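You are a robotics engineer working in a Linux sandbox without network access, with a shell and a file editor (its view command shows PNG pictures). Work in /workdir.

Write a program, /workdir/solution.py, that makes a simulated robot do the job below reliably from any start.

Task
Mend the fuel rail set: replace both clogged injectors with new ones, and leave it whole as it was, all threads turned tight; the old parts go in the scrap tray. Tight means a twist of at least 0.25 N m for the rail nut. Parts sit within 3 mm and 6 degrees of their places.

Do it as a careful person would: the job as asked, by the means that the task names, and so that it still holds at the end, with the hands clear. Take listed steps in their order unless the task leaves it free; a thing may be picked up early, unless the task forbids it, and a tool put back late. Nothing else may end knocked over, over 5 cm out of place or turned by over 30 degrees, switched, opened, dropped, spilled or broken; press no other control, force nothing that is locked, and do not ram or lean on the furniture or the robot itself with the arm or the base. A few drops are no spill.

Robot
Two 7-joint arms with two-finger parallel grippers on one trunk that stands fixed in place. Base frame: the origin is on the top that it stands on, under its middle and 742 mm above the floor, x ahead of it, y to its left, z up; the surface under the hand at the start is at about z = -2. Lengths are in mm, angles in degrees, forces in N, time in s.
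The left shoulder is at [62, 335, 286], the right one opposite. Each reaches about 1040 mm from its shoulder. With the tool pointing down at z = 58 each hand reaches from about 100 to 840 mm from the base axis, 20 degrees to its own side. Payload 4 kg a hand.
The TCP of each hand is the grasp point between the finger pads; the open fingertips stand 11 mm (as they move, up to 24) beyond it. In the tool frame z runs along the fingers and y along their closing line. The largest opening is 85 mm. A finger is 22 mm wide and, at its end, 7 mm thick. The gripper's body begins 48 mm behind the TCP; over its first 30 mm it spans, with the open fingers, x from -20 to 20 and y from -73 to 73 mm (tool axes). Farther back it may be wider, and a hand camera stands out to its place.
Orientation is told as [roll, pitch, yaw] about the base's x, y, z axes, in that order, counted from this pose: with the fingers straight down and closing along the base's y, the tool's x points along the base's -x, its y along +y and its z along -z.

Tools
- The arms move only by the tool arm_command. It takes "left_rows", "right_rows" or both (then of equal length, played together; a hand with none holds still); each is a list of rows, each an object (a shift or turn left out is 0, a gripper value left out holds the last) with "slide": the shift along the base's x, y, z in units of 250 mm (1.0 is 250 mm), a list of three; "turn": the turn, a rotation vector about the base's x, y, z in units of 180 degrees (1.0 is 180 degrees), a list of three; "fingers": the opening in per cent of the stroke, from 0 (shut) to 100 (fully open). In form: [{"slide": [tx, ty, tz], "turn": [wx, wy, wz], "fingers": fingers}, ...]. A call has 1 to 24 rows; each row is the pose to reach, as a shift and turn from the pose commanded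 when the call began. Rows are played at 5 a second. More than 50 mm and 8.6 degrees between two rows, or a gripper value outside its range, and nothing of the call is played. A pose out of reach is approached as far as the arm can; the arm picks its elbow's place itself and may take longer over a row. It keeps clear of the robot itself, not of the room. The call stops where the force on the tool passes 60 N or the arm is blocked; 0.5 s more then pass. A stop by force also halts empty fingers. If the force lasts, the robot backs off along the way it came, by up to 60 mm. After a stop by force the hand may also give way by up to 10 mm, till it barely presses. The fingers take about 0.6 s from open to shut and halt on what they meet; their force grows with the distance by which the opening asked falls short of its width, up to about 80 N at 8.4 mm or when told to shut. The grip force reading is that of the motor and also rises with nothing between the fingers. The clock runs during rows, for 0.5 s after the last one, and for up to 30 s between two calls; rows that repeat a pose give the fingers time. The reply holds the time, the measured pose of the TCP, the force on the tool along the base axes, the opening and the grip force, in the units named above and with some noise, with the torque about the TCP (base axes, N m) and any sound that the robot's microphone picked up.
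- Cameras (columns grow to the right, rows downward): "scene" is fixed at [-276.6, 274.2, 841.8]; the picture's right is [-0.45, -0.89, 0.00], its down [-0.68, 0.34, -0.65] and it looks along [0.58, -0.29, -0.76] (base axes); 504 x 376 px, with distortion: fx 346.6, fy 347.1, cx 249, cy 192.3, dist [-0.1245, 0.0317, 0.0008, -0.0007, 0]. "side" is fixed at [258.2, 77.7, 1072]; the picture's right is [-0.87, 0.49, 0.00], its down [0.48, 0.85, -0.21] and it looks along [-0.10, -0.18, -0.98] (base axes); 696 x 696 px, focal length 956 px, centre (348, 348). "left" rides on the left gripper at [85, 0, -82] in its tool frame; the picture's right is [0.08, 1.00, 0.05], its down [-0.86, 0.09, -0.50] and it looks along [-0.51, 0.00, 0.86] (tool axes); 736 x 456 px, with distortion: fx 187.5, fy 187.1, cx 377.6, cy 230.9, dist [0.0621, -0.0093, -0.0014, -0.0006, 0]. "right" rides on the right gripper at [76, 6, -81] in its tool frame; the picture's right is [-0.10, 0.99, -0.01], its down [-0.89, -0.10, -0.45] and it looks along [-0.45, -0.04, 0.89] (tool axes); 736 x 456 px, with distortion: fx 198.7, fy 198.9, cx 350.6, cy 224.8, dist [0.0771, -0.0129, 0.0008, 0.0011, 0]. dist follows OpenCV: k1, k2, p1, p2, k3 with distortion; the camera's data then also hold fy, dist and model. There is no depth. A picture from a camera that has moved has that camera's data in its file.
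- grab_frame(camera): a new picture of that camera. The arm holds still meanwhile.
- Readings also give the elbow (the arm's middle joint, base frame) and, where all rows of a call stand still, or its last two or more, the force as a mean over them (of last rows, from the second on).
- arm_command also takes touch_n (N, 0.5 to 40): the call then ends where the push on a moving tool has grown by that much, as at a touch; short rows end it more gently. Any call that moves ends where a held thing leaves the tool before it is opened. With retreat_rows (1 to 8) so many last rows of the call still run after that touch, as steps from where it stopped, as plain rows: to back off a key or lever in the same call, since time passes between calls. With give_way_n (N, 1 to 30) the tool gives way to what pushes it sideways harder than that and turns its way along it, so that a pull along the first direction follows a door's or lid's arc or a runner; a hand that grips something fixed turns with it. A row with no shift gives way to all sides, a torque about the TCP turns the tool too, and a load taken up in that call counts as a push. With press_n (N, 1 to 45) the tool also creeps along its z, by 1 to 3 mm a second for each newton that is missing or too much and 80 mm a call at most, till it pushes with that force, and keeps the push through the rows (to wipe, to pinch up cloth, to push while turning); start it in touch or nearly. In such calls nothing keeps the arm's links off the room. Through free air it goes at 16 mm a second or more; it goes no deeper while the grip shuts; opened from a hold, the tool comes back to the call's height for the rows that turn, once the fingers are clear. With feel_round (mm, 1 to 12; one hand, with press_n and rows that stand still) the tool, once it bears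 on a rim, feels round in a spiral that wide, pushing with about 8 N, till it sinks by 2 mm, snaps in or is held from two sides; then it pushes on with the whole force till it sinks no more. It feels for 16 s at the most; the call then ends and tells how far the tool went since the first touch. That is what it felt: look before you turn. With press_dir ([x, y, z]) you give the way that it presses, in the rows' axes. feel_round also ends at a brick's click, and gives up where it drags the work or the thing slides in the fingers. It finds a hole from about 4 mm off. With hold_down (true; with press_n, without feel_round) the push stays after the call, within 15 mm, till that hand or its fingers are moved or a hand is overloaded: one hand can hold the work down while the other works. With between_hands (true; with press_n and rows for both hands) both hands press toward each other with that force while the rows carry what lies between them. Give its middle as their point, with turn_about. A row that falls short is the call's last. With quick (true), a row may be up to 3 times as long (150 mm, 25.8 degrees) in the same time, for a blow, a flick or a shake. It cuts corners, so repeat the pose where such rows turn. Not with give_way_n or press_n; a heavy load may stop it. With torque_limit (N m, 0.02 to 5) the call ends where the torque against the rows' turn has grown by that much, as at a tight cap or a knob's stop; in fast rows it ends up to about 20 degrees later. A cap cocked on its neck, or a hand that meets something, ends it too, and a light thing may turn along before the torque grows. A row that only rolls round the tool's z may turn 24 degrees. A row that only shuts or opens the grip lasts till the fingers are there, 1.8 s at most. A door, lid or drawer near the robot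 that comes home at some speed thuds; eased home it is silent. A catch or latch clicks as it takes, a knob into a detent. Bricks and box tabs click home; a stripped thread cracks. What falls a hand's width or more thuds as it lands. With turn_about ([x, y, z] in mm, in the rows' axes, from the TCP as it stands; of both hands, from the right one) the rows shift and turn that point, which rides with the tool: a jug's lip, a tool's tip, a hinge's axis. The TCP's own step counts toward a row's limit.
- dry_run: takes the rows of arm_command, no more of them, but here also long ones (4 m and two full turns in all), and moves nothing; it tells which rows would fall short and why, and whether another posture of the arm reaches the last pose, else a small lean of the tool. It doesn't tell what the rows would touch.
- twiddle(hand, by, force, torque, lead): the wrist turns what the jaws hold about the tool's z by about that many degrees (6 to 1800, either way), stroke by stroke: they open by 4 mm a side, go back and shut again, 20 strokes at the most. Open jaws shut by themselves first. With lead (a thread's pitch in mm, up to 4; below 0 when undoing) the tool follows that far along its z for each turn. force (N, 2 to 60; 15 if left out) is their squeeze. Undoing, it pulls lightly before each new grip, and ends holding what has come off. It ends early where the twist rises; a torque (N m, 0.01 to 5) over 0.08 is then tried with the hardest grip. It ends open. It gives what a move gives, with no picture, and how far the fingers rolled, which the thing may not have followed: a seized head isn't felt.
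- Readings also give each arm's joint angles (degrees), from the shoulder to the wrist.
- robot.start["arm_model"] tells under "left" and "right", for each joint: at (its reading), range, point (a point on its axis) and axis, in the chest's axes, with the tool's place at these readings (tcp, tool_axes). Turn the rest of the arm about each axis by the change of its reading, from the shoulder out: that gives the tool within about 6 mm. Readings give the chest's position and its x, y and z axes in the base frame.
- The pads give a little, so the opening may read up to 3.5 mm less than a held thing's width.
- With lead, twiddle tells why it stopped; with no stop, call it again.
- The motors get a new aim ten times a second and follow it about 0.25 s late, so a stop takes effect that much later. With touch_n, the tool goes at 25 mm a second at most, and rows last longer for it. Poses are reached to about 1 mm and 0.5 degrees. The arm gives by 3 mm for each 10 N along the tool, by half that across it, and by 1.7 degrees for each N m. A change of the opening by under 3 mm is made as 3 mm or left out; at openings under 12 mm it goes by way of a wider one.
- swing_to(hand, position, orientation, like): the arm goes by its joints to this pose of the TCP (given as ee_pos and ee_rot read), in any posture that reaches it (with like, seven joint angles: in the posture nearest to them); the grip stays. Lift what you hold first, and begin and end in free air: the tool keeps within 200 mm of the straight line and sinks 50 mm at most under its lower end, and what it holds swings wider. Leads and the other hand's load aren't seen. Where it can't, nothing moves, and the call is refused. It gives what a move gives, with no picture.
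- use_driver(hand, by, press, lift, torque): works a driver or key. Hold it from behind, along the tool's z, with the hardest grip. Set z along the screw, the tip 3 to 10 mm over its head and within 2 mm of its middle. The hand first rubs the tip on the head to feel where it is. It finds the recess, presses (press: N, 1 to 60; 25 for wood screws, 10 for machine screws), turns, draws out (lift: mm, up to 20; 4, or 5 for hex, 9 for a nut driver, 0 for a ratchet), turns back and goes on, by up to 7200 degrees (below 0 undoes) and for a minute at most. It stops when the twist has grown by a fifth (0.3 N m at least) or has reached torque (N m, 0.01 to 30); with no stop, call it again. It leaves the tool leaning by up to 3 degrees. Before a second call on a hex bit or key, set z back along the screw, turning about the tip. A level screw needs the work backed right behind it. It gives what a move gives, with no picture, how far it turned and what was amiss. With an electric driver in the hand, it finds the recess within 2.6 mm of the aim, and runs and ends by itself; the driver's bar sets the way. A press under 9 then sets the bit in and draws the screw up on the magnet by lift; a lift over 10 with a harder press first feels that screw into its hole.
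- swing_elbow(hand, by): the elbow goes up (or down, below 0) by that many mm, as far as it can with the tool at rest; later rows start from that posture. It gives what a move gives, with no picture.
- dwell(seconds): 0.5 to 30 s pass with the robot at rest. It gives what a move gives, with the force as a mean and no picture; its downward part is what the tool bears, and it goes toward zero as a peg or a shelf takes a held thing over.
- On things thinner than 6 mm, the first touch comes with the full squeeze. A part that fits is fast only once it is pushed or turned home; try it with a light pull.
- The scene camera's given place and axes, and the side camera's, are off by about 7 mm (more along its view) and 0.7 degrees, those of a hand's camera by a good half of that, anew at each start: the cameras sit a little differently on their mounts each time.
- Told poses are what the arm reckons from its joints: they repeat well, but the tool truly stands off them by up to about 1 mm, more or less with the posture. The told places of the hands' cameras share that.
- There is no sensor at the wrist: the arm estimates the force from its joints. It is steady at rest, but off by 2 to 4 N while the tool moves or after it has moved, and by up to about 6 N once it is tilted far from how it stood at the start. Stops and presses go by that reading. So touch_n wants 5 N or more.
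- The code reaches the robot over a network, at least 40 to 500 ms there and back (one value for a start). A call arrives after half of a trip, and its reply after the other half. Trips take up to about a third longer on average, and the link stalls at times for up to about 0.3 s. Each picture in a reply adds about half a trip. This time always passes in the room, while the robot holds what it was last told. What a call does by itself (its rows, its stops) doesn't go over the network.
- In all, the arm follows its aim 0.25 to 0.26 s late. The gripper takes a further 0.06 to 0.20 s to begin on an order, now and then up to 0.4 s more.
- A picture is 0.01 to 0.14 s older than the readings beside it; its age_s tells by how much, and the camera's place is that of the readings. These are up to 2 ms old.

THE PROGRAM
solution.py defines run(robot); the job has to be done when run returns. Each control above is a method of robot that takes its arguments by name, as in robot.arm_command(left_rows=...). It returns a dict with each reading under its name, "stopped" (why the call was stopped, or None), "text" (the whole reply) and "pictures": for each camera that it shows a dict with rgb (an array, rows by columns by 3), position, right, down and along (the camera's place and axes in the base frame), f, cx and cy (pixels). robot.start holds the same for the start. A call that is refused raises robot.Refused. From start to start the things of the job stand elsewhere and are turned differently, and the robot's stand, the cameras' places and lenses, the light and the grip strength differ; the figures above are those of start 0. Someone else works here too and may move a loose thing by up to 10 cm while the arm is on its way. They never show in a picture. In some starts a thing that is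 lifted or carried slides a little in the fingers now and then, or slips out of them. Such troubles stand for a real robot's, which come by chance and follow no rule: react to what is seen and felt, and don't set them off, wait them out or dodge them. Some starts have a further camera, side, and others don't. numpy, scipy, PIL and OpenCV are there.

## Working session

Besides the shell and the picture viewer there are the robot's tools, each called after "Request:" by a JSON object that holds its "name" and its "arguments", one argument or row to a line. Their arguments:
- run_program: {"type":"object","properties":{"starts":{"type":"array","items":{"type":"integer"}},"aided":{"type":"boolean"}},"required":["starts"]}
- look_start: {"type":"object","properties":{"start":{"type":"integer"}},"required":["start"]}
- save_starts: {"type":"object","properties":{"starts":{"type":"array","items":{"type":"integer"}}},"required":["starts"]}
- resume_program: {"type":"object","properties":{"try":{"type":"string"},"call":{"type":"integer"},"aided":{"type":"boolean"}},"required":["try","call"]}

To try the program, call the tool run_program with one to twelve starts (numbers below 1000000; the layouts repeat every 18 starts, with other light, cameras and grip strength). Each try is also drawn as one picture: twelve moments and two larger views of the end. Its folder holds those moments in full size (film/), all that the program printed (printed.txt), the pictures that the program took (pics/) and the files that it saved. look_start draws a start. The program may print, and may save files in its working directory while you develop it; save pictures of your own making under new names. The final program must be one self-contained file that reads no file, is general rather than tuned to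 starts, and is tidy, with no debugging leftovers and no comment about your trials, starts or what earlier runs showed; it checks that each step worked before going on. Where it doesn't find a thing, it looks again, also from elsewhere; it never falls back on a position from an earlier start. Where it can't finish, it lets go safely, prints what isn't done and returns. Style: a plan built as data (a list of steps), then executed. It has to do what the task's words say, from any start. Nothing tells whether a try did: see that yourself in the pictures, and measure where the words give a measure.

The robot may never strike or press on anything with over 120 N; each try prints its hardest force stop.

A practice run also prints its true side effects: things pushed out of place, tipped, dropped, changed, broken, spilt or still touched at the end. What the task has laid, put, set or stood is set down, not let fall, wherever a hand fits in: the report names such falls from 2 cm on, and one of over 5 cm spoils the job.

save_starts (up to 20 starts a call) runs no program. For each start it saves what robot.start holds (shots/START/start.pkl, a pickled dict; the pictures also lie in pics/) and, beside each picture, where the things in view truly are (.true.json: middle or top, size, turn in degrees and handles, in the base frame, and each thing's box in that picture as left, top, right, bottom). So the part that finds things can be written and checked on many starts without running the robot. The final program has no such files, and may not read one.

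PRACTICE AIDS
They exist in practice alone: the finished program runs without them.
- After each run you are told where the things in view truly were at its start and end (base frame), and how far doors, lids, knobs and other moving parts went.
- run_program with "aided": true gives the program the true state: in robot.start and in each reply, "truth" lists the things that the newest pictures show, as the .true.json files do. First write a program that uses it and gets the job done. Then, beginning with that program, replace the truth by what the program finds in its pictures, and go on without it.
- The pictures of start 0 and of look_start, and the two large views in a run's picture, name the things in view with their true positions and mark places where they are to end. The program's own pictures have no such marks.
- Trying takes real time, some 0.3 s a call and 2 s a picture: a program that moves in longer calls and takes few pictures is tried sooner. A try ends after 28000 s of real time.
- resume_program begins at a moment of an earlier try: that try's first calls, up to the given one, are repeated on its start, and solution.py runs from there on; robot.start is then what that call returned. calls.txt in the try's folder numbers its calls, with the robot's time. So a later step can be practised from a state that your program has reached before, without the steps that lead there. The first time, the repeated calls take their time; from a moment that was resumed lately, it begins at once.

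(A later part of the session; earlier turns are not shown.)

Request:
{"name": "run_program", "arguments": {
  "starts": [37,38,40,41,42,43,44,46,47,48,51,52],
  "aided": true
}}

```text
start 37: the program ran to its end; ended at 1437 s after 662 calls; force stops 0; side effects: none; picture: runs/023_start37/film.png
truly, at the start (base frame, mm): fuel rail middle [214.0, 83.0, 107.0], turned -84.0 degrees; port injector middle [150.0, 165.0, -1.0], turned 66.0 degrees; port injector middle [206.0, 117.0, 63.0], turned -84.0 degrees; port injector middle [294.0, 260.0, -1.0], turned 99.0 degrees; port injector middle [221.0, -19.0, 63.0], turned -84.0 degrees; rail nut middle [197.0, 232.0, 125.0], turned -16.0 degrees; rail nut middle [231.0, -66.0, 123.0], turned 34.0 degrees; clogged injector middle [198.0, 185.0, 63.0], turned -84.0 degrees; clogged injector middle [213.0, 49.0, 63.0], turned -84.0 degrees; scrap tray inside top [255.0, -200.0, -6.0], turned 111.0 degrees; leaflet middle [501.0, 135.0, 121.0], turned -74.0 degrees; scrap tray middle [255.0, -200.0, 8.0], turned -69.0 degrees
truly, at the end (base frame, mm): fuel rail middle [215.0, 84.0, 107.0], turned -84.0 degrees; port injector middle [198.0, 185.0, 63.0], turned -84.0 degrees; port injector middle [206.0, 117.0, 63.0], turned -84.0 degrees; port injector middle [213.0, 49.0, 63.0], turned -82.0 degrees; port injector middle [221.0, -19.0, 63.0], turned -84.0 degrees; rail nut middle [197.0, 232.0, 122.0], turned 103.0 degrees; rail nut middle [231.0, -66.0, 122.0], turned -138.0 degrees; clogged injector middle [289.0, -186.0, 3.0], turned 22.0 degrees; clogged injector middle [234.0, -237.0, 3.0], turned 39.0 degrees; scrap tray inside top [255.0, -200.0, -6.0], turned 111.0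 degrees
The fuel rail set is mended.

start 38: the program ran to its end; ended at 1253 s after 604 calls; force stops 0; side effects: none; picture: runs/023_start38/film.png
truly, at the start (base frame, mm): fuel rail middle [277.0, 90.0, 110.0], turned -103.0 degrees; port injector middle [295.0, 189.0, 68.0], turned -103.0 degrees; port injector middle [280.0, 124.0, 68.0], turned -103.0 degrees; port injector middle [426.0, 419.0, 5.0], turned 83.0 degrees; port injector middle [341.0, 393.0, 5.0], turned 39.0 degrees; rail nut middle [310.0, 233.0, 127.0], turned 19.0 degrees; rail nut middle [243.0, -54.0, 126.0], turned -103.0 degrees; clogged injector middle [265.0, 58.0, 68.0], turned -103.0 degrees; clogged injector middle [249.0, -7.0, 68.0], turned -103.0 degrees; scrap tray inside top [219.0, -198.0, 0.0], turned 94.0 degrees; leaflet middle [539.0, 126.0, 137.0], turned -98.0 degrees; scrap tray middle [219.0, -198.0, 13.0], turned -86.0 degrees
truly, at the end (base frame, mm): fuel rail middle [277.0, 90.0, 110.0], turned -103.0 degrees; port injector middle [295.0, 189.0, 68.0], turned -103.0 degrees; port injector middle [280.0, 124.0, 68.0], turned -103.0 degrees; port injector middle [249.0, -7.0, 68.0], turned -104.0 degrees; port injector middle [265.0, 58.0, 68.0], turned -104.0 degrees; rail nut middle [310.0, 233.0, 126.0], turned -128.0 degrees; rail nut middle [243.0, -54.0, 126.0], turned -6.0 degrees; clogged injector middle [209.0, -182.0, 9.0], turned 94.0 degrees; clogged injector middle [227.0, -228.0, 9.0], turned 94.0 degrees; scrap tray inside top [219.0, -198.0, 0.0], turned 94.0 degrees
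The fuel rail set is mended.

start 40: the program ran to its end; ended at 1259 s after 628 calls; force stops 0; side effects: none; picture: runs/023_start40/film.png
truly, at the start (base frame, mm): fuel rail middle [218.0, 64.0, 112.0], turned -80.0 degrees; port injector middle [83.0, 145.0, 7.0], turned 2.0 degrees; port injector middle [208.0, 97.0, 70.0], turned -80.0 degrees; port injector middle [219.0, 31.0, 70.0], turned -80.0 degrees; port injector middle [111.0, 226.0, 7.0], turned -27.0 degrees; rail nut middle [193.0, 209.0, 128.0], turned -80.0 degrees; rail nut middle [242.0, -80.0, 129.0], turned 126.0 degrees; clogged injector middle [197.0, 162.0, 70.0], turned -80.0 degrees; clogged injector middle [230.0, -35.0, 70.0], turned -80.0 degrees; scrap tray inside top [272.0, -199.0, 3.0], turned 87.0 degrees; leaflet middle [493.0, 42.0, 125.0], turned -74.0 degrees; scrap tray middle [272.0, -199.0, 17.0], turned -93.0 degrees
truly, at the end (base frame, mm): fuel rail middle [217.0, 64.0, 112.0], turned -80.0 degrees; port injector middle [197.0, 162.0, 70.0], turned -81.0 degrees; port injector middle [208.0, 97.0, 70.0], turned -80.0 degrees; port injector middle [219.0, 31.0, 70.0], turned -80.0 degrees; port injector middle [230.0, -35.0, 70.0], turned -79.0 degrees; rail nut middle [193.0, 209.0, 128.0], turned -137.0 degrees; rail nut middle [242.0, -80.0, 128.0], turned -65.0 degrees; clogged injector middle [263.0, -209.0, 11.0], turned -128.0 degrees; clogged injector middle [270.0, -173.0, 11.0], turned -90.0 degrees; scrap tray inside top [272.0, -199.0, 3.0], turned 87.0 degrees
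The fuel rail set is mended.

start 41: the program ran to its end; ended at 1468 s after 625 calls; force stops 0; side effects: none; picture: runs/023_start41/film.png
truly, at the start (base frame, mm): fuel rail middle [284.0, 93.0, 110.0], turned -90.0 degrees; port injector middle [199.0, 7.0, 5.0], turned -135.0 degrees; port injector middle [279.0, 127.0, 68.0], turned -90.0 degrees; port injector middle [280.0, 60.0, 68.0], turned -90.0 degrees; port injector middle [198.0, 399.0, 5.0], turned 61.0 degrees; rail nut middle [284.0, 240.0, 125.0], turned -90.0 degrees; rail nut middle [284.0, -53.0, 127.0], turned -80.0 degrees; clogged injector middle [279.0, 194.0, 68.0], turned -90.0 degrees; clogged injector middle [280.0, -7.0, 68.0], turned -90.0 degrees; scrap tray inside top [292.0, -177.0, 1.0], turned 100.0 degrees; scrap tray middle [292.0, -177.0, 15.0], turned -80.0 degrees; leaflet middle [568.0, 124.0, 124.0], turned -100.0 degrees
truly, at the end (base frame, mm): fuel rail middle [284.0, 93.0, 110.0], turned -90.0 degrees; port injector middle [280.0, -7.0, 68.0], turned -89.0 degrees; port injector middle [279.0, 127.0, 68.0], turned -90.0 degrees; port injector middle [280.0, 60.0, 68.0], turned -90.0 degrees; port injector middle [279.0, 194.0, 68.0], turned -90.0 degrees; rail nut middle [284.0, 240.0, 125.0], turned 48.0 degrees; rail nut middle [284.0, -53.0, 125.0], turned -20.0 degrees; clogged injector middle [284.0, -192.0, 9.0], turned -108.0 degrees; clogged injector middle [309.0, -143.0, 9.0], turned 72.0 degrees; scrap tray inside top [292.0, -177.0, 1.0], turned 100.0 degrees
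The fuel rail set is mended.

start 42: the program ran to its end; ended at 1171 s after 598 calls; force stops 1, the hardest at 60 N; side effects: none; picture: runs/023_start42/film.png
truly, at the start (base frame, mm): fuel rail middle [274.0, 70.0, 116.0], turned -83.0 degrees; port injector middle [85.0, 177.0, 2.0], turned 139.0 degrees; port injector middle [167.0, 50.0, 2.0], turned -42.0 degrees; port injector middle [274.0, 33.0, 70.0], turned -83.0 degrees; port injector middle [283.0, -39.0, 70.0], turned -83.0 degrees; rail nut middle [255.0, 228.0, 133.0], turned 71.0 degrees; rail nut middle [294.0, -88.0, 135.0], turned 139.0 degrees; clogged injector middle [265.0, 105.0, 70.0], turned -83.0 degrees; clogged injector middle [256.0, 177.0, 70.0], turned -83.0 degrees; scrap tray inside top [319.0, -214.0, -3.0], turned 89.0 degrees; leaflet middle [545.0, 180.0, 129.0], turned -83.0 degrees; scrap tray middle [319.0, -214.0, 11.0], turned -91.0 degrees
truly, at the end (base frame, mm): fuel rail middle [275.0, 69.0, 116.0], turned -83.0 degrees; port injector middle [265.0, 105.0, 70.0], turned -81.0 degrees; port injector middle [256.0, 177.0, 70.0], turned -85.0 degrees; port injector middle [274.0, 33.0, 70.0], turned -83.0 degrees; port injector middle [283.0, -39.0, 70.0], turned -83.0 degrees; rail nut middle [255.0, 228.0, 133.0], turned 28.0 degrees; rail nut middle [294.0, -88.0, 133.0], turned 88.0 degrees; clogged injector middle [335.0, -244.0, 6.0], turned 122.0 degrees; clogged injector middle [290.0, -209.0, 6.0], turned 158.0 degrees; scrap tray inside top [319.0, -214.0, -3.0], turned 89.0 degrees
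Trouble in the step 'fit the second new injector': the injector is no longer where it was.
The fuel rail set is mended.

start 43: the program ran to its end; ended at 1483 s after 647 calls; force stops 0; side effects: none; picture: runs/023_start43/film.png
truly, at the start (base frame, mm): fuel rail middle [266.0, 42.0, 108.0], turned -78.0 degrees; port injector middle [347.0, 343.0, 3.0], turned -162.0 degrees; port injector middle [254.0, 74.0, 66.0], turned -78.0 degrees; port injector middle [185.0, 173.0, 7.0], turned -153.0 degrees; port injector middle [283.0, -57.0, 66.0], turned -78.0 degrees; rail nut middle [234.0, 186.0, 124.0], turned -78.0 degrees; rail nut middle [298.0, -102.0, 127.0], turned 47.0 degrees; clogged injector middle [269.0, 8.0, 66.0], turned -78.0 degrees; clogged injector middle [240.0, 140.0, 66.0], turned -78.0 degrees; scrap tray inside top [311.0, -264.0, -2.0], turned 88.0 degrees; leaflet middle [498.0, 63.0, 120.0], turned -73.0 degrees; scrap tray middle [311.0, -264.0, 12.0], turned -92.0 degrees
truly, at the end (base frame, mm): fuel rail middle [266.0, 42.0, 108.0], turned -78.0 degrees; port injector middle [240.0, 140.0, 66.0], turned -79.0 degrees; port injector middle [254.0, 74.0, 66.0], turned -78.0 degrees; port injector middle [269.0, 8.0, 66.0], turned -77.0 degrees; port injector middle [283.0, -57.0, 66.0], turned -78.0 degrees; rail nut middle [234.0, 186.0, 124.0], turned -147.0 degrees; rail nut middle [298.0, -102.0, 124.0], turned -35.0 degrees; clogged injector middle [330.0, -293.0, 7.0], turned 123.0 degrees; clogged injector middle [296.0, -252.0, 7.0], turned 134.0 degrees; scrap tray inside top [311.0, -264.0, -2.0], turned 88.0 degrees
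The fuel rail set is mended.

start 44: the program ran to its end; ended at 1555 s after 850 calls; force stops 0; side effects: none; picture: runs/023_start44/film.png
truly, at the start (base frame, mm): fuel rail middle [306.0, -95.0, 109.0], turned -90.0 degrees; port injector middle [301.0, 6.0, 66.0], turned -90.0 degrees; port injector middle [301.0, -61.0, 66.0], turned -90.0 degrees; port injector middle [286.0, 105.0, 3.0], turned 135.0 degrees; port injector middle [312.0, 274.0, 3.0], turned -69.0 degrees; rail nut middle [305.0, 52.0, 126.0], turned -16.0 degrees; rail nut middle [307.0, -242.0, 124.0], turned -90.0 degrees; clogged injector middle [301.0, -129.0, 66.0], turned -90.0 degrees; clogged injector middle [302.0, -196.0, 66.0], turned -90.0 degrees; scrap tray inside top [294.0, -371.0, -2.0], turned 88.0 degrees; leaflet middle [577.0, -152.0, 137.0], turned -88.0 degrees; scrap tray middle [294.0, -371.0, 11.0], turned -92.0 degrees; leaflet middle [904.0, -92.0, 137.0], turned 90.0 degrees
truly, at the end (base frame, mm): fuel rail middle [306.0, -95.0, 108.0], turned -90.0 degrees; port injector middle [301.0, 6.0, 66.0], turned -90.0 degrees; port injector middle [301.0, -61.0, 66.0], turned -90.0 degrees; port injector middle [302.0, -195.0, 66.0], turned -92.0 degrees; port injector middle [301.0, -129.0, 66.0], turned -89.0 degrees; rail nut middle [305.0, 52.0, 124.0], turned -7.0 degrees; rail nut middle [307.0, -242.0, 124.0], turned 151.0 degrees; clogged injector middle [255.0, -397.0, 7.0], turned 32.0 degrees; clogged injector middle [311.0, -383.0, 7.0], turned -11.0 degrees; scrap tray inside top [294.0, -371.0, -2.0], turned 88.0 degrees; scrap tray middle [294.0, -371.0, 11.0], turned -92.0 degrees
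Trouble in the step 'find the set, the tray and the new injectors': the right arm finds no way to its place.
Trouble in the step 'fit the second new injector': the right arm did not get to its place.
Trouble in the step 'screw the first rail nut on tight': the nut slipped out of the left hand.
Trouble in the step 'screw the first rail nut on tight': there is no pose with room enough.
Trouble in the step 'screw the first rail nut on tight': there is no pose with room enough.
Trouble in the step 'screw the first rail nut on tight': there is no pose with room enough.
The fuel rail set is mended.

start 46: the program ran to its end; ended at 1384 s after 581 calls; force stops 0; side effects: none; picture: runs/023_start46/film.png
truly, at the start (base frame, mm): fuel rail middle [273.0, -94.0, 113.0], turned -101.0 degrees; port injector middle [287.0, 6.0, 71.0], turned -101.0 degrees; port injector middle [274.0, -60.0, 71.0], turned -101.0 degrees; port injector middle [141.0, -6.0, 8.0], turned -71.0 degrees; port injector middle [425.0, 133.0, 10.0], turned 1.0 degrees; rail nut middle [300.0, 50.0, 129.0], turned -101.0 degrees; rail nut middle [245.0, -238.0, 129.0], turned -101.0 degrees; clogged injector middle [262.0, -126.0, 71.0], turned -101.0 degrees; clogged injector middle [249.0, -191.0, 71.0], turned -101.0 degrees; scrap tray inside top [194.0, -382.0, 4.0], turned 83.0 degrees; leaflet middle [577.0, -71.0, 142.0], turned -100.0 degrees
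truly, at the end (base frame, mm): fuel rail middle [273.0, -94.0, 113.0], turned -101.0 degrees; port injector middle [287.0, 6.0, 71.0], turned -101.0 degrees; port injector middle [274.0, -60.0, 71.0], turned -101.0 degrees; port injector middle [262.0, -126.0, 71.0], turned -100.0 degrees; port injector middle [250.0, -191.0, 71.0], turned -103.0 degrees; rail nut middle [300.0, 50.0, 129.0], turned -59.0 degrees; rail nut middle [245.0, -238.0, 129.0], turned -108.0 degrees; clogged injector middle [154.0, -409.0, 13.0], turned 22.0 degrees; clogged injector middle [215.0, -412.0, 13.0], turned 112.0 degrees; scrap tray inside top [194.0, -382.0, 4.0], turned 83.0 degrees; scrap tray middle [194.0, -382.0, 18.0], turned -97.0 degrees
The fuel rail set is mended.

start 47: the program ran to its end; ended at 1256 s after 625 calls; force stops 0; side effects: none; picture: runs/023_start47/film.png
truly, at the start (base frame, mm): fuel rail middle [282.0, -42.0, 121.0], turned -89.0 degrees; port injector middle [125.0, 217.0, 1.0], turned 69.0 degrees; port injector middle [277.0, -4.0, 73.0], turned -89.0 degrees; port injector middle [277.0, -81.0, 73.0], turned -89.0 degrees; port injector middle [415.0, 122.0, 1.0], turned 53.0 degrees; rail nut middle [280.0, 125.0, 139.0], turned -89.0 degrees; rail nut middle [284.0, -210.0, 139.0], turned 84.0 degrees; clogged injector middle [276.0, 72.0, 73.0], turned -89.0 degrees; clogged injector middle [278.0, -157.0, 73.0], turned -89.0 degrees; scrap tray inside top [154.0, -76.0, -4.0], turned -180.0 degrees; leaflet middle [573.0, -48.0, 114.0], turned -87.0 degrees; scrap tray middle [154.0, -76.0, 10.0], turned 0.0 degrees
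truly, at the end (base frame, mm): fuel rail middle [283.0, -42.0, 121.0], turned -89.0 degrees; port injector middle [276.0, 72.0, 73.0], turned -89.0 degrees; port injector middle [277.0, -4.0, 73.0], turned -89.0 degrees; port injector middle [277.0, -81.0, 73.0], turned -89.0 degrees; port injector middle [278.0, -157.0, 73.0], turned -89.0 degrees; rail nut middle [280.0, 125.0, 138.0], turned 28.0 degrees; rail nut middle [284.0, -210.0, 138.0], turned -39.0 degrees; clogged injector middle [118.0, -89.0, 7.0], turned 45.0 degrees; clogged injector middle [193.0, -72.0, 5.0], turned 179.0 degrees; scrap tray inside top [154.0, -77.0, -4.0], turned -180.0 degrees
Trouble in the step 'fit the second new injector': the injector slipped out of the right hand.
The fuel rail set is mended.

start 48: the program ran to its end; ended at 1609 s after 661 calls; force stops 0; side effects: none; picture: runs/023_start48/film.png
truly, at the start (base frame, mm): fuel rail middle [284.0, 51.0, 110.0], turned -97.0 degrees; port injector middle [293.0, 153.0, 68.0], turned -97.0 degrees; port injector middle [224.0, 386.0, 4.0], turned 65.0 degrees; port injector middle [275.0, 18.0, 68.0], turned -97.0 degrees; port injector middle [150.0, 91.0, 4.0], turned -148.0 degrees; rail nut middle [303.0, 199.0, 126.0], turned -97.0 degrees; rail nut middle [265.0, -97.0, 126.0], turned -97.0 degrees; clogged injector middle [284.0, 86.0, 68.0], turned -97.0 degrees; clogged injector middle [266.0, -49.0, 68.0], turned -97.0 degrees; scrap tray inside top [238.0, -247.0, -1.0], turned 96.0 degrees; leaflet middle [580.0, 135.0, 133.0], turned -91.0 degrees; scrap tray middle [238.0, -247.0, 13.0], turned -84.0 degrees
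truly, at the end (base frame, mm): fuel rail middle [284.0, 51.0, 110.0], turned -98.0 degrees; port injector middle [293.0, 153.0, 68.0], turned -97.0 degrees; port injector middle [284.0, 86.0, 68.0], turned -99.0 degrees; port injector middle [275.0, 18.0, 68.0], turned -97.0 degrees; port injector middle [266.0, -49.0, 68.0], turned -98.0 degrees; rail nut middle [303.0, 199.0, 126.0], turned -95.0 degrees; rail nut middle [265.0, -97.0, 126.0], turned -93.0 degrees; clogged injector middle [259.0, -293.0, 10.0], turned -65.0 degrees; clogged injector middle [237.0, -205.0, 8.0], turned 75.0 degrees; scrap tray inside top [238.0, -248.0, -1.0], turned 96.0 degrees
Trouble in the step 'fit the second new injector': the injector is no longer where it was.
The fuel rail set is mended.

start 51: the program ran to its end; ended at 1501 s after 620 calls; force stops 0; side effects: none; picture: runs/023_start51/film.png
truly, at the start (base frame, mm): fuel rail middle [297.0, -50.0, 124.0], turned -81.0 degrees; port injector middle [275.0, 60.0, 77.0], turned -81.0 degrees; port injector middle [132.0, 85.0, 6.0], turned -7.0 degrees; port injector middle [298.0, -88.0, 77.0], turned -81.0 degrees; port injector middle [237.0, 323.0, 6.0], turned 154.0 degrees; rail nut middle [272.0, 112.0, 141.0], turned 61.0 degrees; rail nut middle [323.0, -212.0, 141.0], turned -81.0 degrees; clogged injector middle [286.0, -14.0, 77.0], turned -81.0 degrees; clogged injector middle [310.0, -162.0, 77.0], turned -81.0 degrees; scrap tray inside top [340.0, -352.0, 0.0], turned 92.0 degrees; leaflet middle [586.0, -44.0, 139.0], turned -90.0 degrees; scrap tray middle [340.0, -352.0, 14.0], turned -88.0 degrees
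truly, at the end (base frame, mm): fuel rail middle [298.0, -50.0, 124.0], turned -81.0 degrees; port injector middle [275.0, 60.0, 77.0], turned -81.0 degrees; port injector middle [310.0, -162.0, 77.0], turned -81.0 degrees; port injector middle [298.0, -88.0, 77.0], turned -81.0 degrees; port injector middle [286.0, -14.0, 77.0], turned -82.0 degrees; rail nut middle [272.0, 112.0, 141.0], turned -39.0 degrees; rail nut middle [323.0, -212.0, 141.0], turned -133.0 degrees; clogged injector middle [343.0, -374.0, 10.0], turned 92.0 degrees; clogged injector middle [351.0, -339.0, 10.0], turned 57.0 degrees; scrap tray inside top [340.0, -352.0, 0.0], turned 92.0 degrees; scrap tray middle [340.0, -352.0, 14.0], turned -88.0 degrees
The fuel rail set is mended.

start 52: the program ran to its end; ended at 1178 s after 584 calls; force stops 0; side effects: none; picture: runs/023_start52/film.png
truly, at the start (base frame, mm): fuel rail middle [267.0, 88.0, 126.0], turned -99.0 degrees; port injector middle [139.0, 115.0, 6.0], turned -78.0 degrees; port injector middle [267.0, 126.0, 78.0], turned -99.0 degrees; port injector middle [243.0, 343.0, 9.0], turned -165.0 degrees; port injector middle [243.0, -25.0, 78.0], turned -99.0 degrees; rail nut middle [293.0, 253.0, 144.0], turned -99.0 degrees; rail nut middle [240.0, -78.0, 144.0], turned -99.0 degrees; clogged injector middle [279.0, 202.0, 78.0], turned -99.0 degrees; clogged injector middle [255.0, 51.0, 78.0], turned -99.0 degrees; scrap tray inside top [214.0, -214.0, 1.0], turned 77.0 degrees; leaflet middle [557.0, -7.0, 129.0], turned -95.0 degrees; scrap tray middle [214.0, -214.0, 15.0], turned -103.0 degrees
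truly, at the end (base frame, mm): fuel rail middle [266.0, 87.0, 126.0], turned -99.0 degrees; port injector middle [279.0, 202.0, 78.0], turned -100.0 degrees; port injector middle [267.0, 126.0, 78.0], turned -99.0 degrees; port injector middle [255.0, 51.0, 78.0], turned -100.0 degrees; port injector middle [243.0, -25.0, 78.0], turned -99.0 degrees; rail nut middle [293.0, 253.0, 144.0], turned -124.0 degrees; rail nut middle [240.0, -78.0, 144.0], turned 45.0 degrees; clogged injector middle [214.0, -197.0, 10.0], turned 129.0 degrees; clogged injector middle [247.0, -225.0, 10.0], turned 136.0 degrees; scrap tray inside top [214.0, -214.0, 1.0], turned 77.0 degrees
The fuel rail set is mended.
```

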